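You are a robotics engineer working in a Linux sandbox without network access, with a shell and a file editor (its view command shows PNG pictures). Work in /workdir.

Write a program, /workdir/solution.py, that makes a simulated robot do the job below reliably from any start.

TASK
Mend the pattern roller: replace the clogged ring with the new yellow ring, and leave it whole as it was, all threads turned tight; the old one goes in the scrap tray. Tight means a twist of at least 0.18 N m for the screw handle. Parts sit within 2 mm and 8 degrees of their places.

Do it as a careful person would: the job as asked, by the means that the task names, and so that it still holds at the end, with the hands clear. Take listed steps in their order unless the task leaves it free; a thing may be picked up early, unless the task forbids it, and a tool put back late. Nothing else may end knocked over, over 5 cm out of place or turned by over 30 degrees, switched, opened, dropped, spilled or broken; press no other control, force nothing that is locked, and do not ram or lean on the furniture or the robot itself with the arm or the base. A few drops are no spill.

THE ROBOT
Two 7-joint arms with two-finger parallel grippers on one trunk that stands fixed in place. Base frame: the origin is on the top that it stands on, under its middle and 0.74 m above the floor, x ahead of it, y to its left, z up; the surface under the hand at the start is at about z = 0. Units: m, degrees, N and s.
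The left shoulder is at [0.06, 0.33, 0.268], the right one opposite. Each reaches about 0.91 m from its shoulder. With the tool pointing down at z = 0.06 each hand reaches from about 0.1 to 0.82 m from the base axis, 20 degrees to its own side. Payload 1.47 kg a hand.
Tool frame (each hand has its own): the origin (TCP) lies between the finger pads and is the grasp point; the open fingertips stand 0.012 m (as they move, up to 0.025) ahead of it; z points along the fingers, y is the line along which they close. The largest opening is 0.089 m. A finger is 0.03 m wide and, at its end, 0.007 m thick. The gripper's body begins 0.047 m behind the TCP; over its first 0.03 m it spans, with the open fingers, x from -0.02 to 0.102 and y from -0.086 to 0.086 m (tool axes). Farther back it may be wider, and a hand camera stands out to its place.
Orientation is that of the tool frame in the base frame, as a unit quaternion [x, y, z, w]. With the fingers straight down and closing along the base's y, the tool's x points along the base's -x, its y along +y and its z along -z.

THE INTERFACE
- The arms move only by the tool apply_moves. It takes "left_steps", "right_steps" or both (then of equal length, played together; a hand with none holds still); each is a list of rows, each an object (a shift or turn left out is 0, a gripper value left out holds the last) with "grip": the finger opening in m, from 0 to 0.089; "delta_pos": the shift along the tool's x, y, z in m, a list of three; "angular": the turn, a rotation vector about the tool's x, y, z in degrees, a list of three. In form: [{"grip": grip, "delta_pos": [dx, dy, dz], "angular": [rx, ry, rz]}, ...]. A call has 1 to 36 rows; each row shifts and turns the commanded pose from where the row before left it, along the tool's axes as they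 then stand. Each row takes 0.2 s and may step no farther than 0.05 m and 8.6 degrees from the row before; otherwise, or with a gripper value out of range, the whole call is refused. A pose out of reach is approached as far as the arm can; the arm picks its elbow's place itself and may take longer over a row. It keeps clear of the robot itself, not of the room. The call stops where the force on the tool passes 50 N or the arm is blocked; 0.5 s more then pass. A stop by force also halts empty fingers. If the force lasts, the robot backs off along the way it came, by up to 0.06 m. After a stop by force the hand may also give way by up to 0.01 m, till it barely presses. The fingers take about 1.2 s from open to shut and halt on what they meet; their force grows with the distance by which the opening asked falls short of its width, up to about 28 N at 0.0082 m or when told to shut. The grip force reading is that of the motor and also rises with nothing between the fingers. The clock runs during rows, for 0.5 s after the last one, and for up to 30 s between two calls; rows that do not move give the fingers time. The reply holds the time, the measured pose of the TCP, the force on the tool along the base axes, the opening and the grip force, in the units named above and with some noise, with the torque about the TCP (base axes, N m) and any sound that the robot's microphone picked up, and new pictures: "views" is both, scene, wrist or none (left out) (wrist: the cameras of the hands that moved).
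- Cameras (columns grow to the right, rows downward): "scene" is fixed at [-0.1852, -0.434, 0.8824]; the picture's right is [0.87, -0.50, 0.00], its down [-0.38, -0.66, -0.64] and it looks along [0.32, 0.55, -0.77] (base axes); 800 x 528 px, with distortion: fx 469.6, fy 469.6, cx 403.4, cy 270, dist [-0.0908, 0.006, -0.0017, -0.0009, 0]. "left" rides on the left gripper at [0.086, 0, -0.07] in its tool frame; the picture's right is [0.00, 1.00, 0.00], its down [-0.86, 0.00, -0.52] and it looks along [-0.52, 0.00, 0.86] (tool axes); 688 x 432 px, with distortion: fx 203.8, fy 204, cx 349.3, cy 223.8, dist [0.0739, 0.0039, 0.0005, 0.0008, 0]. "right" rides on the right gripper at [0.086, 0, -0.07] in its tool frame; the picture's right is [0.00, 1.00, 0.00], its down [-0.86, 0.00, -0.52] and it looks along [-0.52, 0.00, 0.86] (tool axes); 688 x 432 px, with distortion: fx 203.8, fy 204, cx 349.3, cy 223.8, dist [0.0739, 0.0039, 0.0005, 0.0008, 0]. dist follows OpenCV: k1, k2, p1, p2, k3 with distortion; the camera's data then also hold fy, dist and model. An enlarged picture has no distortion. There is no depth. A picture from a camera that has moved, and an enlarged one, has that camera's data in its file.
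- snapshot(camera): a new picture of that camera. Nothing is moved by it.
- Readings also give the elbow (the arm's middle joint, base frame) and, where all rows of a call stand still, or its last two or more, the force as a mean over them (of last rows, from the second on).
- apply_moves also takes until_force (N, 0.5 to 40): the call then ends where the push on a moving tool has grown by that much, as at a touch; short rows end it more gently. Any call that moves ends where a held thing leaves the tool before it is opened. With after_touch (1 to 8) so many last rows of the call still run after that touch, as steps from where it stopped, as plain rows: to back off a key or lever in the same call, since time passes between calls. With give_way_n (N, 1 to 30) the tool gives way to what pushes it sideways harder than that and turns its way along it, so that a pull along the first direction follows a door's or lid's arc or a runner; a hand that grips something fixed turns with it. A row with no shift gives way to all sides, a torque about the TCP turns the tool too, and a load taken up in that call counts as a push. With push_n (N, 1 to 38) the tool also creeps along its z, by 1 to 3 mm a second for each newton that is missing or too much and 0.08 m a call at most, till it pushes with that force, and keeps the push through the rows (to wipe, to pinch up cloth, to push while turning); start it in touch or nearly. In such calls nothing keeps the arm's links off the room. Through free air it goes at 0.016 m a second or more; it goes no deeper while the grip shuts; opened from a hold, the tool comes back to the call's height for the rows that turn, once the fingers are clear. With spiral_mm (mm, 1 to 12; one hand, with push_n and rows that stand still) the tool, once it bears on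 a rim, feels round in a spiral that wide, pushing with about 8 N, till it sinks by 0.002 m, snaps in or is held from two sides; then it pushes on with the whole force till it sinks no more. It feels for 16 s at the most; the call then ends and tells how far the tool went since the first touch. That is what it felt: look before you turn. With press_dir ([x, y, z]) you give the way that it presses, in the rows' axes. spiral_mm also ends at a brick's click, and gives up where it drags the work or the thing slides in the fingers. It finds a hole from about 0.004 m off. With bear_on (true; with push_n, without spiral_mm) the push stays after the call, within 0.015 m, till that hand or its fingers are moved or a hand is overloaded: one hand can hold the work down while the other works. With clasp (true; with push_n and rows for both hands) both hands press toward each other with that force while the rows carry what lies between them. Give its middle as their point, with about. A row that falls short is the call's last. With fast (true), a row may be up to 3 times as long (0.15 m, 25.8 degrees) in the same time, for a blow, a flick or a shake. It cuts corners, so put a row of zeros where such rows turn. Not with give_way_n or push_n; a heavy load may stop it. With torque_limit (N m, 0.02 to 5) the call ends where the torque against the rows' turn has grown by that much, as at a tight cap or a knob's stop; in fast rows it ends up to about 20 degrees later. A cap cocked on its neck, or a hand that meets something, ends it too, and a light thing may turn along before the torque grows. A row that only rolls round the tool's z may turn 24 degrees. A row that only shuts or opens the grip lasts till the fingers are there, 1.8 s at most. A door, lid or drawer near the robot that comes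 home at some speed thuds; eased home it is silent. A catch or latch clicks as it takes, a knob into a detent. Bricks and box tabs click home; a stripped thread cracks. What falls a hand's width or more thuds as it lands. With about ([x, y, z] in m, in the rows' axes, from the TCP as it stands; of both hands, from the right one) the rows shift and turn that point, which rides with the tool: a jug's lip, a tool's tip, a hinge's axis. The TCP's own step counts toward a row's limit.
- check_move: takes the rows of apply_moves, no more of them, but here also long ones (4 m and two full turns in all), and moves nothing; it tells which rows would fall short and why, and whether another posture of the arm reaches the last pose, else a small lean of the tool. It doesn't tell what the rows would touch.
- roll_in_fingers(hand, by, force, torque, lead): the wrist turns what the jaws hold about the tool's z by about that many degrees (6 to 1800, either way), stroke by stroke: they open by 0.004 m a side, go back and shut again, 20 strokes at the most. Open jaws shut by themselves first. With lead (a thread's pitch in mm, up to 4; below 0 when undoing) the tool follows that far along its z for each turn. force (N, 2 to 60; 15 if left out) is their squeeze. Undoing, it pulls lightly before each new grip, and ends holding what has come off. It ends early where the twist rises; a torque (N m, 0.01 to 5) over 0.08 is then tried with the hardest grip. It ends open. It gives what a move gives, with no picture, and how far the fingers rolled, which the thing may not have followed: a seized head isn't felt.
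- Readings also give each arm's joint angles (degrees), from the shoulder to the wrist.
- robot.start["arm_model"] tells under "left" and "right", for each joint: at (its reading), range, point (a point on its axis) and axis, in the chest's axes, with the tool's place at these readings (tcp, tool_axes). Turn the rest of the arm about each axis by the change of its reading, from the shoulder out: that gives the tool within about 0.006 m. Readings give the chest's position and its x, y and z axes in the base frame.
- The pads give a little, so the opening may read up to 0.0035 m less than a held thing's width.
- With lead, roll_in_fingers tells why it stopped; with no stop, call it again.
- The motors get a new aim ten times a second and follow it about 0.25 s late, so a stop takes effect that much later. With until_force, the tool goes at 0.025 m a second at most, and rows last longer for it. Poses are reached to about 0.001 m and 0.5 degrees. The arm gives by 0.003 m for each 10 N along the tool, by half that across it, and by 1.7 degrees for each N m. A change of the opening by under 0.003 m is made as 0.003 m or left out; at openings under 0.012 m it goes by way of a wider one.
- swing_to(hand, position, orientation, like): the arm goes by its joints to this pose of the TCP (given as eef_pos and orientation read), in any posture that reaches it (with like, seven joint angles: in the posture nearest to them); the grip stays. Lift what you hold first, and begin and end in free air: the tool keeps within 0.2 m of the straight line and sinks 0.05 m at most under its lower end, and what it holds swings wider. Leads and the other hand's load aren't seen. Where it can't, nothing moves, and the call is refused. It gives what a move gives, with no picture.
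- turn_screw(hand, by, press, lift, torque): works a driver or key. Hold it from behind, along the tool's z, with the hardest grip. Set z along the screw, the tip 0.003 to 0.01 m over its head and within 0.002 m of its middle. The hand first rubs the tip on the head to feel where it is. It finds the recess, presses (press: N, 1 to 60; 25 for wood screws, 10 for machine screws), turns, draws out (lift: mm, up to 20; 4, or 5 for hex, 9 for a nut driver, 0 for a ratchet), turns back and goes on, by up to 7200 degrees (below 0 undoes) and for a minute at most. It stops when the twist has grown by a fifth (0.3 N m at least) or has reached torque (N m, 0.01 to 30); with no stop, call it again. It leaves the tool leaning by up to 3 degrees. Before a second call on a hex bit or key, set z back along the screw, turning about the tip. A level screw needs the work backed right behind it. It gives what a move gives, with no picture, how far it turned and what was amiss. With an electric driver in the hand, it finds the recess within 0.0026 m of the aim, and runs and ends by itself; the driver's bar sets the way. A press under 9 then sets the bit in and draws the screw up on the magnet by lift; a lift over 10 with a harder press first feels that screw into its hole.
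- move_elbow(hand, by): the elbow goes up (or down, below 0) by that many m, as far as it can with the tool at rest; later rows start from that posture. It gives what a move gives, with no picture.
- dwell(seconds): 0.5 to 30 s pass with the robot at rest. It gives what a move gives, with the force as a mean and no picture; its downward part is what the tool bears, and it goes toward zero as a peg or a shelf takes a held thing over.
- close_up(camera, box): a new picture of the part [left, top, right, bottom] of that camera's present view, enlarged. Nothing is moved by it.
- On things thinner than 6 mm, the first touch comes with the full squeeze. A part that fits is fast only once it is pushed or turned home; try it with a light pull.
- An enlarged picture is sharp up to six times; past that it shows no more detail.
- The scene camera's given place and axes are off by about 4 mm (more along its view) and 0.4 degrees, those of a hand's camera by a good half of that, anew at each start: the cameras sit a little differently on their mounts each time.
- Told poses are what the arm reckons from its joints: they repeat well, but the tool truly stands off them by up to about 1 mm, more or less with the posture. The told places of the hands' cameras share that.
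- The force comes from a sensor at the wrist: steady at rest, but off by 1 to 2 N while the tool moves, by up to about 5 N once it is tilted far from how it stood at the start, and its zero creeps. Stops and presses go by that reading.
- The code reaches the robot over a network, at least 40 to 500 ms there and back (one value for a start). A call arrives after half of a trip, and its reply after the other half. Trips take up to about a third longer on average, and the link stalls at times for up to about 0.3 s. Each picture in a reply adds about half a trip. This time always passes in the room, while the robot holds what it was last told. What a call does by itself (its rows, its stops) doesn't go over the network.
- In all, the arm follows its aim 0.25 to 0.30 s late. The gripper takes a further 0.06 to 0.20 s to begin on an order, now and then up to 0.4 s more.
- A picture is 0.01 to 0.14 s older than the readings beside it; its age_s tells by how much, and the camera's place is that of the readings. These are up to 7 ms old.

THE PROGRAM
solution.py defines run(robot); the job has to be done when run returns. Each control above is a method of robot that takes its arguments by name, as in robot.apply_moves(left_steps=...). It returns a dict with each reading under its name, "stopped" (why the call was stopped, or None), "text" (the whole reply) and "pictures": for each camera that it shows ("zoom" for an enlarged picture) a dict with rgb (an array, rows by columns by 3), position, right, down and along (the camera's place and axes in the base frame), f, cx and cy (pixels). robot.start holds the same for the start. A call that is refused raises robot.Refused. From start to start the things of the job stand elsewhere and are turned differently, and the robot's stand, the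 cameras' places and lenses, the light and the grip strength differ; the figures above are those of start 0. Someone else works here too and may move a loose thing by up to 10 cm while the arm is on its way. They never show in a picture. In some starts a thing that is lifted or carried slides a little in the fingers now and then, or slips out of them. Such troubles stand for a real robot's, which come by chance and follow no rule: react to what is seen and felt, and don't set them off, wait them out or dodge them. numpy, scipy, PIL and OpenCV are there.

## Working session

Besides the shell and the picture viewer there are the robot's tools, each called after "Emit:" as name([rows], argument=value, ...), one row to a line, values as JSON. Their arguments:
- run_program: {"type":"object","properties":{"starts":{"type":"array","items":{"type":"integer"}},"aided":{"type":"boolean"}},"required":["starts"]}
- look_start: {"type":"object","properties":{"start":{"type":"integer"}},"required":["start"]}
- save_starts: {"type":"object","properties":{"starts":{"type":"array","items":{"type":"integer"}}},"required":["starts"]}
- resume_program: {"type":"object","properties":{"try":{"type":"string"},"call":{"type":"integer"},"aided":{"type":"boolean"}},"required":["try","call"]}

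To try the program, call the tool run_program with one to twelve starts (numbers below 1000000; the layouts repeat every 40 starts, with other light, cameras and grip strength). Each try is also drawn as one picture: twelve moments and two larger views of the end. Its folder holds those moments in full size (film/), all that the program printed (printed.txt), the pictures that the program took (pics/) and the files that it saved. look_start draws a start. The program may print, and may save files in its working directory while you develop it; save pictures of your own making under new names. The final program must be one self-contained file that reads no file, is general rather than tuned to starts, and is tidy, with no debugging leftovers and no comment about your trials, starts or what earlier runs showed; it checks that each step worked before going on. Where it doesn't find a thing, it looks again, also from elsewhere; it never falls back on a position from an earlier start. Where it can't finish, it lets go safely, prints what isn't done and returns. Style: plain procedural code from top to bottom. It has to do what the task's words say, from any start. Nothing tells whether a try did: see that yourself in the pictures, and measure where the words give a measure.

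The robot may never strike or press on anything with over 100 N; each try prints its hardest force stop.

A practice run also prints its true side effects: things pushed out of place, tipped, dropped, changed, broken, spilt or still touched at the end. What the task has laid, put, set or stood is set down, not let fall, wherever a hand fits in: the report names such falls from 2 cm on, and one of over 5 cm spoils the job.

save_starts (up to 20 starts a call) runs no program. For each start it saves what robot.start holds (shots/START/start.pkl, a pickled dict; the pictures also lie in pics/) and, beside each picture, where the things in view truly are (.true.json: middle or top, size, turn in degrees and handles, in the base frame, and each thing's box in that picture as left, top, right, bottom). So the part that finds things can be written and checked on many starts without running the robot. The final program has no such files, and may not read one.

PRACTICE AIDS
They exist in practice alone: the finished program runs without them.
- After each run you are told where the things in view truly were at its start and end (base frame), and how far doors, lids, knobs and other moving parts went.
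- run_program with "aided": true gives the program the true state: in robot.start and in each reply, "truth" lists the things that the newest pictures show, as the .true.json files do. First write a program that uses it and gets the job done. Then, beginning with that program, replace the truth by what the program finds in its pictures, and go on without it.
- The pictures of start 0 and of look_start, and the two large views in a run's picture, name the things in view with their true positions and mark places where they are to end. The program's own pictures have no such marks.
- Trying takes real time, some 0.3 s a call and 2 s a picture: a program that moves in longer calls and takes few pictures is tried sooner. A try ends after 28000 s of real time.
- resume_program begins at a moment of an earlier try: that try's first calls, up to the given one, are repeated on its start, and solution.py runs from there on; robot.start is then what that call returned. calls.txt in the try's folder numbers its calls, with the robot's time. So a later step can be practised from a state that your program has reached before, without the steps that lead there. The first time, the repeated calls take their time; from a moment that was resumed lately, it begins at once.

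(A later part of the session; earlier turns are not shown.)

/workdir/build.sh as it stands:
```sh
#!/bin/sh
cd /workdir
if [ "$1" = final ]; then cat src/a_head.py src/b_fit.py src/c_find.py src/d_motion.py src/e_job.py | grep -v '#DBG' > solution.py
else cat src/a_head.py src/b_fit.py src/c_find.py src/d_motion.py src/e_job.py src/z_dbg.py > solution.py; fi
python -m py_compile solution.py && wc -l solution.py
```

Emit:
run_program(starts=[110,70,112,113,114,115,116,117,118,119,96,150])

```text
start 110: the program ran to its end; ended at 907 s after 517 calls; force stops 0; side effects: none; picture: runs/056_start110/film.png
truly, at the start (base frame, m): green ring middle [0.18, 0.04, 0.071], turned -90.0 degrees; yellow ring middle [0.226, 0.138, 0.009], turned -154.0 degrees; blue ring middle [0.18, 0.04, 0.125], turned -90.0 degrees; red ring middle [0.18, 0.04, 0.152], turned -90.0 degrees; screw handle middle [0.18, 0.04, 0.188], turned -90.0 degrees; clogged ring middle [0.18, 0.04, 0.098], turned -90.0 degrees; scrap top [0.217, -0.123, 0.004], turned 39.0 degrees; pattern roller leaflet middle [0.446, -0.018, 0.133], turned -100.0 degrees; scrap tray middle [0.217, -0.123, 0.011], turned 39.0 degrees; roller spindle middle [0.18, 0.04, 0.091], turned -90.0 degrees
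truly, at the end (base frame, m): green ring middle [0.18, 0.04, 0.071], turned -93.0 degrees; yellow ring middle [0.181, 0.04, 0.098], turned 162.0 degrees; blue ring middle [0.18, 0.041, 0.125], turned -93.0 degrees; red ring middle [0.18, 0.041, 0.152], turned -93.0 degrees; screw handle middle [0.18, 0.04, 0.188], turned 5.0 degrees; clogged ring middle [0.216, -0.124, 0.013], turned -92.0 degrees; scrap top [0.217, -0.123, 0.004], turned 39.0 degrees; roller spindle middle [0.18, 0.04, 0.091], turned -93.0 degrees; jumbo hangtag middle [0.175, 0.82, 0.017], turned -90.0 degrees; pattern roller leaflet middle [0.446, -0.018, 0.133], turned -100.0 degrees; round tile middle [0.12, 0.67, 0.006], turned -90.0 degrees; scrap tray middle [0.217, -0.123, 0.011], turned 39.0 degrees; oblong tile middle [0.2, 0.67, 0.006], turned -55.0 degrees; square tile middle [0.12, 0.6, 0.006], turned -65.0 degrees; arched tile middle [0.2, 0.6, 0.006], turned -110.0 degrees
straighten [ 3.009 -0.     0.103]
unfold 0 0.04 0 [  0.217  -0.131   0.067 104.98   39.923]
The handle took 6.2 turns and a twist of 0.37 N m.
The roller is mended: the yellow ring is in, the handle is tight, the clogged ring is in the tray.

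start 70: the program ran to its end; ended at 1020 s after 507 calls; force stops 0; side effects: none; picture: runs/056_start70/film.png
truly, at the start (base frame, m): green ring middle [0.18, 0.04, 0.071], turned -90.0 degrees; yellow ring middle [0.226, 0.138, 0.009], turned -154.0 degrees; blue ring middle [0.18, 0.04, 0.125], turned -90.0 degrees; red ring middle [0.18, 0.04, 0.152], turned -90.0 degrees; screw handle middle [0.18, 0.04, 0.188], turned -90.0 degrees; clogged ring middle [0.18, 0.04, 0.098], turned -90.0 degrees; scrap top [0.217, -0.123, 0.004], turned 39.0 degrees; pattern roller leaflet middle [0.446, -0.018, 0.133], turned -100.0 degrees; roller spindle middle [0.18, 0.04, 0.091], turned -90.0 degrees
truly, at the end (base frame, m): green ring middle [0.18, 0.04, 0.071], turned -93.0 degrees; yellow ring middle [0.18, 0.04, 0.098], turned -111.0 degrees; blue ring middle [0.179, 0.04, 0.125], turned -92.0 degrees; red ring middle [0.18, 0.04, 0.152], turned -119.0 degrees; screw handle middle [0.18, 0.04, 0.188], turned 34.0 degrees; clogged ring middle [0.209, -0.123, 0.013], turned -92.0 degrees; scrap top [0.217, -0.123, 0.004], turned 39.0 degrees; roller spindle middle [0.18, 0.04, 0.091], turned -93.0 degrees; jumbo hangtag middle [0.175, 0.82, 0.017], turned -90.0 degrees; pattern roller leaflet middle [0.446, -0.018, 0.133], turned -100.0 degrees; round tile middle [0.12, 0.67, 0.006], turned -90.0 degrees; scrap tray middle [0.217, -0.123, 0.011], turned 39.0 degrees; oblong tile middle [0.2, 0.67, 0.006], turned -55.0 degrees; square tile middle [0.12, 0.6, 0.006], turned -65.0 degrees; arched tile middle [0.2, 0.6, 0.006], turned -110.0 degrees
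Looking again: the red ring is no longer where it was
   at 682.6 [  0.288   0.056   0.086 119.998   0.   ] None
The handle took 6.1 turns and a twist of 0.33 N m.
The roller is mended: the yellow ring is in, the handle is tight, the clogged ring is in the tray.

start 112: the program ran to its end; ended at 887 s after 522 calls; force stops 0; side effects: none; picture: runs/056_start112/film.png
truly, at the start (base frame, m): green ring middle [0.18, 0.09, 0.071], turned -90.0 degrees; spacer middle [0.18, 0.09, 0.084], turned -90.0 degrees; yellow ring middle [0.221, -0.052, 0.009], turned -76.0 degrees; spacer middle [0.18, 0.09, 0.111], turned -90.0 degrees; blue ring middle [0.18, 0.09, 0.125], turned -90.0 degrees; spacer middle [0.18, 0.09, 0.138], turned -90.0 degrees; red ring middle [0.18, 0.09, 0.152], turned -90.0 degrees; screw handle middle [0.18, 0.09, 0.188], turned -90.0 degrees; clogged ring middle [0.18, 0.09, 0.098], turned -90.0 degrees; scrap top [0.205, -0.169, 0.004], turned -180.0 degrees; pattern roller leaflet middle [0.429, 0.213, 0.133], turned -99.0 degrees; roller spindle middle [0.18, 0.09, 0.091], turned -90.0 degrees; scrap tray middle [0.205, -0.169, 0.011], turned -180.0 degrees
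truly, at the end (base frame, m): green ring middle [0.18, 0.09, 0.071], turned -93.0 degrees; spacer middle [0.18, 0.09, 0.084], turned -93.0 degrees; yellow ring middle [0.18, 0.09, 0.098], turned -105.0 degrees; spacer middle [0.179, 0.09, 0.111], turned -93.0 degrees; blue ring middle [0.18, 0.09, 0.125], turned -94.0 degrees; spacer middle [0.18, 0.09, 0.138], turned -97.0 degrees; red ring middle [0.18, 0.091, 0.152], turned -91.0 degrees; screw handle middle [0.18, 0.09, 0.188], turned 14.0 degrees; clogged ring middle [0.207, -0.165, 0.013], turned -48.0 degrees; scrap top [0.205, -0.169, 0.004], turned -180.0 degrees; roller spindle middle [0.18, 0.09, 0.091], turned -93.0 degrees; pattern roller leaflet middle [0.429, 0.213, 0.133], turned -99.0 degrees; jumbo hangtag middle [0.175, 0.87, 0.017], turned -90.0 degrees; round tile middle [0.12, 0.72, 0.006], turned -90.0 degrees; oblong tile middle [0.2, 0.72, 0.006], turned -55.0 degrees; square tile middle [0.12, 0.65, 0.006], turned -65.0 degrees
Looking again: the red ring is no longer where it was
   at 592.5 [ 0.128 -0.024  0.086 30.018  0.   ] None
The handle took 6.1 turns and a twist of 0.33 N m.
The roller is mended: the yellow ring is in, the handle is tight, the clogged ring is in the tray.

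start 113: the program ran to its end; ended at 793 s after 530 calls; force stops 0; side effects: none; picture: runs/056_start113/film.png
truly, at the start (base frame, m): green ring middle [0.18, 0.14, 0.071], turned -90.0 degrees; yellow ring middle [0.029, 0.13, 0.009], turned -130.0 degrees; spacer middle [0.18, 0.14, 0.111], turned -90.0 degrees; blue ring middle [0.18, 0.14, 0.125], turned -90.0 degrees; spacer middle [0.18, 0.14, 0.138], turned -90.0 degrees; red ring middle [0.18, 0.14, 0.152], turned -90.0 degrees; screw handle middle [0.18, 0.14, 0.188], turned -90.0 degrees; clogged ring middle [0.18, 0.14, 0.098], turned -90.0 degrees; scrap top [0.13, -0.16, 0.004], turned -90.0 degrees; pattern roller leaflet middle [0.426, 0.025, 0.133], turned -95.0 degrees; roller spindle middle [0.18, 0.14, 0.091], turned -90.0 degrees; triangular tile middle [0.202, 0.631, 0.006], turned -70.0 degrees
truly, at the end (base frame, m): green ring middle [0.18, 0.14, 0.071], turned -92.0 degrees; yellow ring middle [0.18, 0.14, 0.098], turned -116.0 degrees; spacer middle [0.18, 0.14, 0.111], turned -93.0 degrees; blue ring middle [0.18, 0.141, 0.125], turned -93.0 degrees; spacer middle [0.18, 0.141, 0.138], turned -94.0 degrees; red ring middle [0.18, 0.14, 0.152], turned -94.0 degrees; screw handle middle [0.18, 0.14, 0.188], turned 1.0 degrees; clogged ring middle [0.126, -0.16, 0.013], turned -4.0 degrees; scrap top [0.13, -0.16, 0.004], turned -90.0 degrees; roller spindle middle [0.18, 0.14, 0.091], turned -93.0 degrees; pattern roller leaflet middle [0.426, 0.025, 0.133], turned -95.0 degrees; round tile middle [0.12, 0.77, 0.006], turned -90.0 degrees; oblong tile middle [0.2, 0.77, 0.006], turned -55.0 degrees; square tile middle [0.12, 0.7, 0.006], turned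 -65.0 degrees; arched tile middle [0.2, 0.7, 0.006], turned -110.0 degrees; jumbo hangtag middle [0.175, 0.92, 0.017], turned -90.0 degrees
straighten [ 3.003 -0.     0.103]
The handle took 6.2 turns and a twist of 0.34 N m.
The roller is mended: the yellow ring is in, the handle is tight, the clogged ring is in the tray.

start 114: the program ran to its end; ended at 865 s after 507 calls; force stops 0; side effects: none; picture: runs/056_start114/film.png
truly, at the start (base frame, m): green ring middle [0.18, 0.09, 0.071], turned -90.0 degrees; yellow ring middle [0.171, -0.026, 0.009], turned 13.0 degrees; blue ring middle [0.18, 0.09, 0.125], turned -90.0 degrees; red ring middle [0.18, 0.09, 0.152], turned -90.0 degrees; screw handle middle [0.18, 0.09, 0.188], turned -90.0 degrees; clogged ring middle [0.18, 0.09, 0.098], turned -90.0 degrees; scrap top [0.217, -0.167, 0.004], turned 133.0 degrees; pattern roller leaflet middle [0.441, 0.181, 0.133], turned -74.0 degrees; roller spindle middle [0.18, 0.09, 0.091], turned -90.0 degrees; scrap tray middle [0.217, -0.167, 0.011], turned 133.0 degrees
truly, at the end (base frame, m): green ring middle [0.18, 0.09, 0.071], turned -93.0 degrees; yellow ring middle [0.179, 0.09, 0.098], turned -15.0 degrees; blue ring middle [0.18, 0.09, 0.125], turned -92.0 degrees; red ring middle [0.18, 0.09, 0.152], turned -93.0 degrees; screw handle middle [0.18, 0.09, 0.188], turned 11.0 degrees; clogged ring middle [0.209, -0.167, 0.013], turned -48.0 degrees; scrap top [0.217, -0.167, 0.004], turned 133.0 degrees; pattern roller leaflet middle [0.441, 0.181, 0.133], turned -74.0 degrees; jumbo hangtag middle [0.175, 0.87, 0.017], turned -90.0 degrees; oblong tile middle [0.2, 0.72, 0.006], turned -55.0 degrees; arched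 tile middle [0.2, 0.65, 0.006], turned -110.0 degrees; scrap tray middle [0.217, -0.167, 0.011], turned 133.0 degrees; oval tile middle [0.12, 0.58, 0.006], turned -120.0 degrees; triangular tile middle [0.202, 0.581, 0.006], turned -70.0 degrees
The handle took 6.2 turns and a twist of 0.32 N m.
The roller is mended: the yellow ring is in, the handle is tight, the clogged ring is in the tray.

start 115: the program ran to its end; ended at 933 s after 490 calls; force stops 0; side effects: none; picture: runs/056_start115/film.png
truly, at the start (base frame, m): green ring middle [0.13, 0.14, 0.071], turned -90.0 degrees; yellow ring middle [0.099, 0.005, 0.009], turned 123.0 degrees; blue ring middle [0.13, 0.14, 0.125], turned -90.0 degrees; red ring middle [0.13, 0.14, 0.152], turned -90.0 degrees; screw handle middle [0.13, 0.14, 0.188], turned -90.0 degrees; clogged ring middle [0.13, 0.14, 0.098], turned -90.0 degrees; scrap top [0.08, -0.16, 0.004], turned -90.0 degrees; pattern roller leaflet middle [0.405, 0.101, 0.133], turned -96.0 degrees; triangular tile middle [0.152, 0.631, 0.006], turned -70.0 degrees; arched tile middle [0.15, 0.7, 0.006], turned -110.0 degrees
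truly, at the end (base frame, m): green ring middle [0.13, 0.14, 0.071], turned -93.0 degrees; yellow ring middle [0.13, 0.14, 0.098], turned 62.0 degrees; blue ring middle [0.13, 0.14, 0.125], turned -92.0 degrees; red ring middle [0.13, 0.141, 0.152], turned -93.0 degrees; screw handle middle [0.13, 0.14, 0.188], turned 36.0 degrees; clogged ring middle [0.079, -0.157, 0.013], turned -18.0 degrees; scrap top [0.08, -0.16, 0.004], turned -90.0 degrees; roller spindle middle [0.13, 0.14, 0.091], turned -93.0 degrees; pattern roller leaflet middle [0.405, 0.101, 0.133], turned -96.0 degrees; oblong tile middle [0.15, 0.77, 0.006], turned -55.0 degrees; arched tile middle [0.15, 0.7, 0.006], turned -110.0 degrees; jumbo hangtag middle [0.125, 0.92, 0.017], turned -90.0 degrees; triangular tile middle [0.152, 0.631, 0.006], turned -70.0 degrees; scrap tray middle [0.08, -0.16, 0.011], turned -90.0 degrees; hangtag leaflet middle [0.439, 0.92, 0.133], turned -90.0 degrees
The handle took 6.1 turns and a twist of 0.32 N m.
The roller is mended: the yellow ring is in, the handle is tight, the clogged ring is in the tray.

start 116: the program ran to its end; ended at 897 s after 532 calls; force stops 0; side effects: none; picture: runs/056_start116/film.png
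truly, at the start (base frame, m): green ring middle [0.18, 0.14, 0.071], turned -90.0 degrees; yellow ring middle [0.282, -0.027, 0.009], turned -12.0 degrees; spacer middle [0.18, 0.14, 0.111], turned -90.0 degrees; blue ring middle [0.18, 0.14, 0.125], turned -90.0 degrees; red ring middle [0.18, 0.14, 0.152], turned -90.0 degrees; screw handle middle [0.18, 0.14, 0.188], turned -90.0 degrees; clogged ring middle [0.18, 0.14, 0.098], turned -90.0 degrees; scrap top [0.13, -0.16, 0.004], turned -90.0 degrees; pattern roller leaflet middle [0.471, 0.061, 0.133], turned -80.0 degrees; roller spindle middle [0.18, 0.14, 0.091], turned -90.0 degrees; triangular tile middle [0.202, 0.631, 0.006], turned -70.0 degrees
truly, at the end (base frame, m): green ring middle [0.18, 0.14, 0.071], turned -92.0 degrees; yellow ring middle [0.179, 0.14, 0.098], turned -8.0 degrees; spacer middle [0.179, 0.14, 0.111], turned -91.0 degrees; blue ring middle [0.179, 0.14, 0.125], turned -93.0 degrees; red ring middle [0.179, 0.14, 0.152], turned -94.0 degrees; screw handle middle [0.18, 0.14, 0.188], turned 28.0 degrees; clogged ring middle [0.125, -0.164, 0.013], turned -33.0 degrees; scrap top [0.13, -0.16, 0.004], turned -90.0 degrees; roller spindle middle [0.18, 0.14, 0.091], turned -93.0 degrees; oblong tile middle [0.2, 0.77, 0.006], turned -55.0 degrees; pattern roller leaflet middle [0.471, 0.061, 0.133], turned -80.0 degrees; square tile middle [0.12, 0.7, 0.006], turned -65.0 degrees; arched tile middle [0.2, 0.7, 0.006], turned -110.0 degrees; jumbo hangtag middle [0.175, 0.92, 0.017], turned -90.0 degrees; oval tile middle [0.12, 0.63, 0.006], turned -120.0 degrees; triangular tile middle [0.202, 0.631, 0.006], turned -70.0 degrees
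Looking again: the handle is no longer where it was
   at 631.5 [  0.296   0.112   0.102 119.998   0.   ] None
SLID handle 0.5 [ 0.129  0.017 -4.293] 0.5 nominal [179.139 139.386 192.099]
The handle took 6.1 turns and a twist of 0.43 N m.
The roller is mended: the yellow ring is in, the handle is tight, the clogged ring is in the tray.

start 117: the program ran to its end; ended at 833 s after 514 calls; force stops 0; side effects: none; picture: runs/056_start117/film.png
truly, at the start (base frame, m): green ring middle [0.13, 0.14, 0.071], turned -90.0 degrees; yellow ring middle [0.204, 0.006, 0.009], turned 167.0 degrees; blue ring middle [0.13, 0.14, 0.125], turned -90.0 degrees; red ring middle [0.13, 0.14, 0.152], turned -90.0 degrees; screw handle middle [0.13, 0.14, 0.188], turned -90.0 degrees; clogged ring middle [0.13, 0.14, 0.098], turned -90.0 degrees; scrap top [0.08, -0.16, 0.004], turned -90.0 degrees; pattern roller leaflet middle [0.43, 0.131, 0.133], turned -91.0 degrees; roller spindle middle [0.13, 0.14, 0.091], turned -90.0 degrees
truly, at the end (base frame, m): green ring middle [0.13, 0.14, 0.071], turned -93.0 degrees; yellow ring middle [0.13, 0.141, 0.098], turned 152.0 degrees; blue ring middle [0.13, 0.14, 0.125], turned -89.0 degrees; red ring middle [0.13, 0.14, 0.152], turned -94.0 degrees; screw handle middle [0.13, 0.14, 0.188], turned 6.0 degrees; clogged ring middle [0.077, -0.16, 0.013], turned -32.0 degrees; scrap top [0.08, -0.16, 0.004], turned -90.0 degrees; roller spindle middle [0.13, 0.14, 0.091], turned -93.0 degrees; pattern roller leaflet middle [0.43, 0.131, 0.133], turned -91.0 degrees; oblong tile middle [0.15, 0.77, 0.006], turned -55.0 degrees; round tile middle [0.07, 0.77, 0.006], turned -90.0 degrees; arched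 tile middle [0.15, 0.7, 0.006], turned -110.0 degrees; jumbo hangtag middle [0.125, 0.92, 0.017], turned -90.0 degrees; square tile middle [0.07, 0.7, 0.006], turned -65.0 degrees; triangular tile middle [0.152, 0.631, 0.006], turned -70.0 degrees; oval tile middle [0.07, 0.63, 0.006], turned -120.0 degrees
The handle took 6.2 turns and a twist of 0.36 N m.
The roller is mended: the yellow ring is in, the handle is tight, the clogged ring is in the tray.

start 118: the program ran to its end; ended at 879 s after 518 calls; force stops 0; side effects: none; picture: runs/056_start118/film.png
truly, at the start (base frame, m): green ring middle [0.13, 0.14, 0.071], turned -90.0 degrees; yellow ring middle [0.197, 0.223, 0.009], turned 68.0 degrees; spacer middle [0.13, 0.14, 0.111], turned -90.0 degrees; blue ring middle [0.13, 0.14, 0.125], turned -90.0 degrees; spacer middle [0.13, 0.14, 0.138], turned -90.0 degrees; red ring middle [0.13, 0.14, 0.152], turned -90.0 degrees; screw handle middle [0.13, 0.14, 0.188], turned -90.0 degrees; clogged ring middle [0.13, 0.14, 0.098], turned -90.0 degrees; scrap top [0.08, -0.16, 0.004], turned -90.0 degrees; pattern roller leaflet middle [0.382, 0.064, 0.133], turned -92.0 degrees; roller spindle middle [0.13, 0.14, 0.091], turned -90.0 degrees; triangular tile middle [0.152, 0.631, 0.006], turned -70.0 degrees; arched tile middle [0.15, 0.7, 0.006], turned -110.0 degrees
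truly, at the end (base frame, m): green ring middle [0.13, 0.14, 0.071], turned -93.0 degrees; yellow ring middle [0.13, 0.14, 0.098], turned 142.0 degrees; spacer middle [0.129, 0.14, 0.111], turned -94.0 degrees; blue ring middle [0.129, 0.14, 0.125], turned -102.0 degrees; spacer middle [0.13, 0.14, 0.138], turned -94.0 degrees; red ring middle [0.129, 0.14, 0.152], turned -95.0 degrees; screw handle middle [0.13, 0.14, 0.188], turned 8.0 degrees; clogged ring middle [0.072, -0.161, 0.013], turned -18.0 degrees; scrap top [0.08, -0.16, 0.004], turned -90.0 degrees; roller spindle middle [0.13, 0.14, 0.091], turned -93.0 degrees; pattern roller leaflet middle [0.382, 0.064, 0.133], turned -92.0 degrees; oblong tile middle [0.15, 0.77, 0.006], turned -55.0 degrees; round tile middle [0.07, 0.77, 0.006], turned -90.0 degrees; arched tile middle [0.15, 0.7, 0.006], turned -110.0 degrees; jumbo hangtag middle [0.125, 0.92, 0.017], turned -90.0 degrees; square tile middle [0.07, 0.7, 0.006], turned -65.0 degrees
unfold 0 0.04 0 [  0.08   -0.162   0.096 180.068  40.133]
The handle took 6.2 turns and a twist of 0.33 N m.
The roller is mended: the yellow ring is in, the handle is tight, the clogged ring is in the tray.

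start 119: the program ran to its end; ended at 878 s after 549 calls; force stops 0; side effects: none; picture: runs/056_start119/film.png
truly, at the start (base frame, m): green ring middle [0.13, 0.09, 0.071], turned -90.0 degrees; yellow ring middle [0.093, -0.03, 0.009], turned -41.0 degrees; blue ring middle [0.13, 0.09, 0.125], turned -90.0 degrees; red ring middle [0.13, 0.09, 0.152], turned -90.0 degrees; screw handle middle [0.13, 0.09, 0.188], turned -90.0 degrees; clogged ring middle [0.13, 0.09, 0.098], turned -90.0 degrees; scrap top [0.155, -0.164, 0.004], turned 140.0 degrees; pattern roller leaflet middle [0.391, 0.187, 0.133], turned -76.0 degrees; roller spindle middle [0.13, 0.09, 0.091], turned -90.0 degrees; green page middle [0.17, -0.485, 0.018], turned -90.0 degrees
truly, at the end (base frame, m): green ring middle [0.13, 0.09, 0.071], turned -92.0 degrees; yellow ring middle [0.13, 0.09, 0.098], turned -70.0 degrees; blue ring middle [0.13, 0.09, 0.125], turned -94.0 degrees; red ring middle [0.13, 0.09, 0.152], turned -90.0 degrees; screw handle middle [0.13, 0.09, 0.188], turned 96.0 degrees; clogged ring middle [0.154, -0.162, 0.013], turned -32.0 degrees; scrap top [0.155, -0.164, 0.004], turned 140.0 degrees; roller spindle middle [0.13, 0.09, 0.091], turned -93.0 degrees; pattern roller leaflet middle [0.391, 0.187, 0.133], turned -76.0 degrees; arched tile middle [0.15, 0.65, 0.006], turned -110.0 degrees; hangtag leaflet middle [0.439, 0.87, 0.133], turned -90.0 degrees; scrap tray middle [0.155, -0.164, 0.011], turned 140.0 degrees; triangular tile middle [0.152, 0.581, 0.006], turned -70.0 degrees
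Looking again: the handle slipped out of the fingers
   at 608.6 [  0.239   0.039   0.082 120.254   0.156] stopped in row 6 (right hand): the held thing left the tool; the commanded pose is now the measured one
The handle took 6.2 turns and a twist of 0.32 N m.
The roller is mended: the yellow ring is in, the handle is tight, the clogged ring is in the tray.

start 96: the program ran to its end; ended at 820 s after 501 calls; force stops 0; side effects: none; picture: runs/056_start96/film.png
truly, at the start (base frame, m): green ring middle [0.13, 0.14, 0.071], turned -90.0 degrees; spacer middle [0.13, 0.14, 0.084], turned -90.0 degrees; yellow ring middle [0.162, 0.0, 0.009], turned 121.0 degrees; spacer middle [0.13, 0.14, 0.111], turned -90.0 degrees; blue ring middle [0.13, 0.14, 0.125], turned -90.0 degrees; spacer middle [0.13, 0.14, 0.138], turned -90.0 degrees; red ring middle [0.13, 0.14, 0.152], turned -90.0 degrees; screw handle middle [0.13, 0.14, 0.188], turned -90.0 degrees; clogged ring middle [0.13, 0.14, 0.098], turned -90.0 degrees; scrap top [0.08, -0.16, 0.004], turned -90.0 degrees; pattern roller leaflet middle [0.37, 0.068, 0.133], turned -96.0 degrees; triangular tile middle [0.152, 0.631, 0.006], turned -70.0 degrees; arched tile middle [0.15, 0.7, 0.006], turned -110.0 degrees; oval tile middle [0.07, 0.63, 0.006], turned -120.0 degrees; oblong tile middle [0.15, 0.77, 0.006], turned -55.0 degrees; hangtag leaflet middle [0.439, 0.92, 0.133], turned -90.0 degrees
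truly, at the end (base frame, m): green ring middle [0.13, 0.14, 0.071], turned -93.0 degrees; spacer middle [0.13, 0.14, 0.084], turned -93.0 degrees; yellow ring middle [0.13, 0.14, 0.098], turned 122.0 degrees; spacer middle [0.13, 0.14, 0.111], turned -91.0 degrees; blue ring middle [0.131, 0.14, 0.125], turned -93.0 degrees; spacer middle [0.13, 0.14, 0.138], turned -94.0 degrees; red ring middle [0.13, 0.14, 0.152], turned -94.0 degrees; screw handle middle [0.13, 0.14, 0.188], turned 19.0 degrees; clogged ring middle [0.079, -0.162, 0.013], turned 11.0 degrees; scrap top [0.08, -0.16, 0.004], turned -90.0 degrees; roller spindle middle [0.13, 0.14, 0.091], turned -93.0 degrees; pattern roller leaflet middle [0.37, 0.068, 0.133], turned -96.0 degrees; oblong tile middle [0.15, 0.77, 0.006], turned -55.0 degrees; round tile middle [0.07, 0.77, 0.006], turned -90.0 degrees; arched tile middle [0.15, 0.7, 0.006], turned -110.0 degrees; jumbo hangtag middle [0.125, 0.92, 0.017], turned -90.0 degrees
The handle took 6.1 turns and a twist of 0.39 N m.
The roller is mended: the yellow ring is in, the handle is tight, the clogged ring is in the tray.

start 150: the program ran to its end; ended at 854 s after 489 calls; force stops 0; side effects: none; picture: runs/056_start150/film.png
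truly, at the start (base frame, m): green ring middle [0.18, 0.04, 0.071], turned -90.0 degrees; spacer middle [0.18, 0.04, 0.084], turned -90.0 degrees; yellow ring middle [0.226, 0.138, 0.009], turned -154.0 degrees; spacer middle [0.18, 0.04, 0.111], turned -90.0 degrees; blue ring middle [0.18, 0.04, 0.125], turned -90.0 degrees; spacer middle [0.18, 0.04, 0.138], turned -90.0 degrees; red ring middle [0.18, 0.04, 0.152], turned -90.0 degrees; screw handle middle [0.18, 0.04, 0.188], turned -90.0 degrees; clogged ring middle [0.18, 0.04, 0.098], turned -90.0 degrees; scrap top [0.217, -0.123, 0.004], turned 39.0 degrees; pattern roller leaflet middle [0.446, -0.018, 0.133], turned -100.0 degrees; scrap tray middle [0.217, -0.123, 0.011], turned 39.0 degrees; roller spindle middle [0.18, 0.04, 0.091], turned -90.0 degrees
truly, at the end (base frame, m): green ring middle [0.18, 0.04, 0.071], turned -93.0 degrees; spacer middle [0.18, 0.04, 0.084], turned -93.0 degrees; yellow ring middle [0.18, 0.04, 0.098], turned -110.0 degrees; spacer middle [0.179, 0.04, 0.111], turned -92.0 degrees; blue ring middle [0.18, 0.04, 0.125], turned -93.0 degrees; spacer middle [0.179, 0.04, 0.138], turned -94.0 degrees; red ring middle [0.179, 0.04, 0.152], turned -94.0 degrees; screw handle middle [0.18, 0.04, 0.188], turned 34.0 degrees; clogged ring middle [0.212, -0.123, 0.013], turned 163.0 degrees; scrap top [0.217, -0.122, 0.004], turned 39.0 degrees; roller spindle middle [0.18, 0.04, 0.091], turned -93.0 degrees; jumbo hangtag middle [0.175, 0.82, 0.017], turned -90.0 degrees; pattern roller leaflet middle [0.446, -0.018, 0.133], turned -100.0 degrees; round tile middle [0.12, 0.67, 0.006], turned -90.0 degrees; scrap tray middle [0.217, -0.122, 0.011], turned 39.0 degrees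; oblong tile middle [0.2, 0.67, 0.006], turned -55.0 degrees
The handle took 6.1 turns and a twist of 0.34 N m.
The roller is mended: the yellow ring is in, the handle is tight, the clogged ring is in the tray.
```

```bash
cd /workdir && ./build.sh final && cp solution.py final_e.py && python3 -m pyflakes solution.py; grep -n -i "dbg\|log(\|keep(\|open(\|pickle\|truth" solution.py; awk 'length>135' solution.py | wc -l
```

```text
1477 solution.py
95:        image = cv2.GaussianBlur(np.log(view['rgb'].astype(np.float32) + 12), (0, 0), 1.3)
190:        r, g, b = np.moveaxis(np.log(cv2.GaussianBlur(view['rgb'].astype(np.float32), (0, 0), 0.7) + 8), -1, 0)
0
python3.13: No module named pyflakes
```

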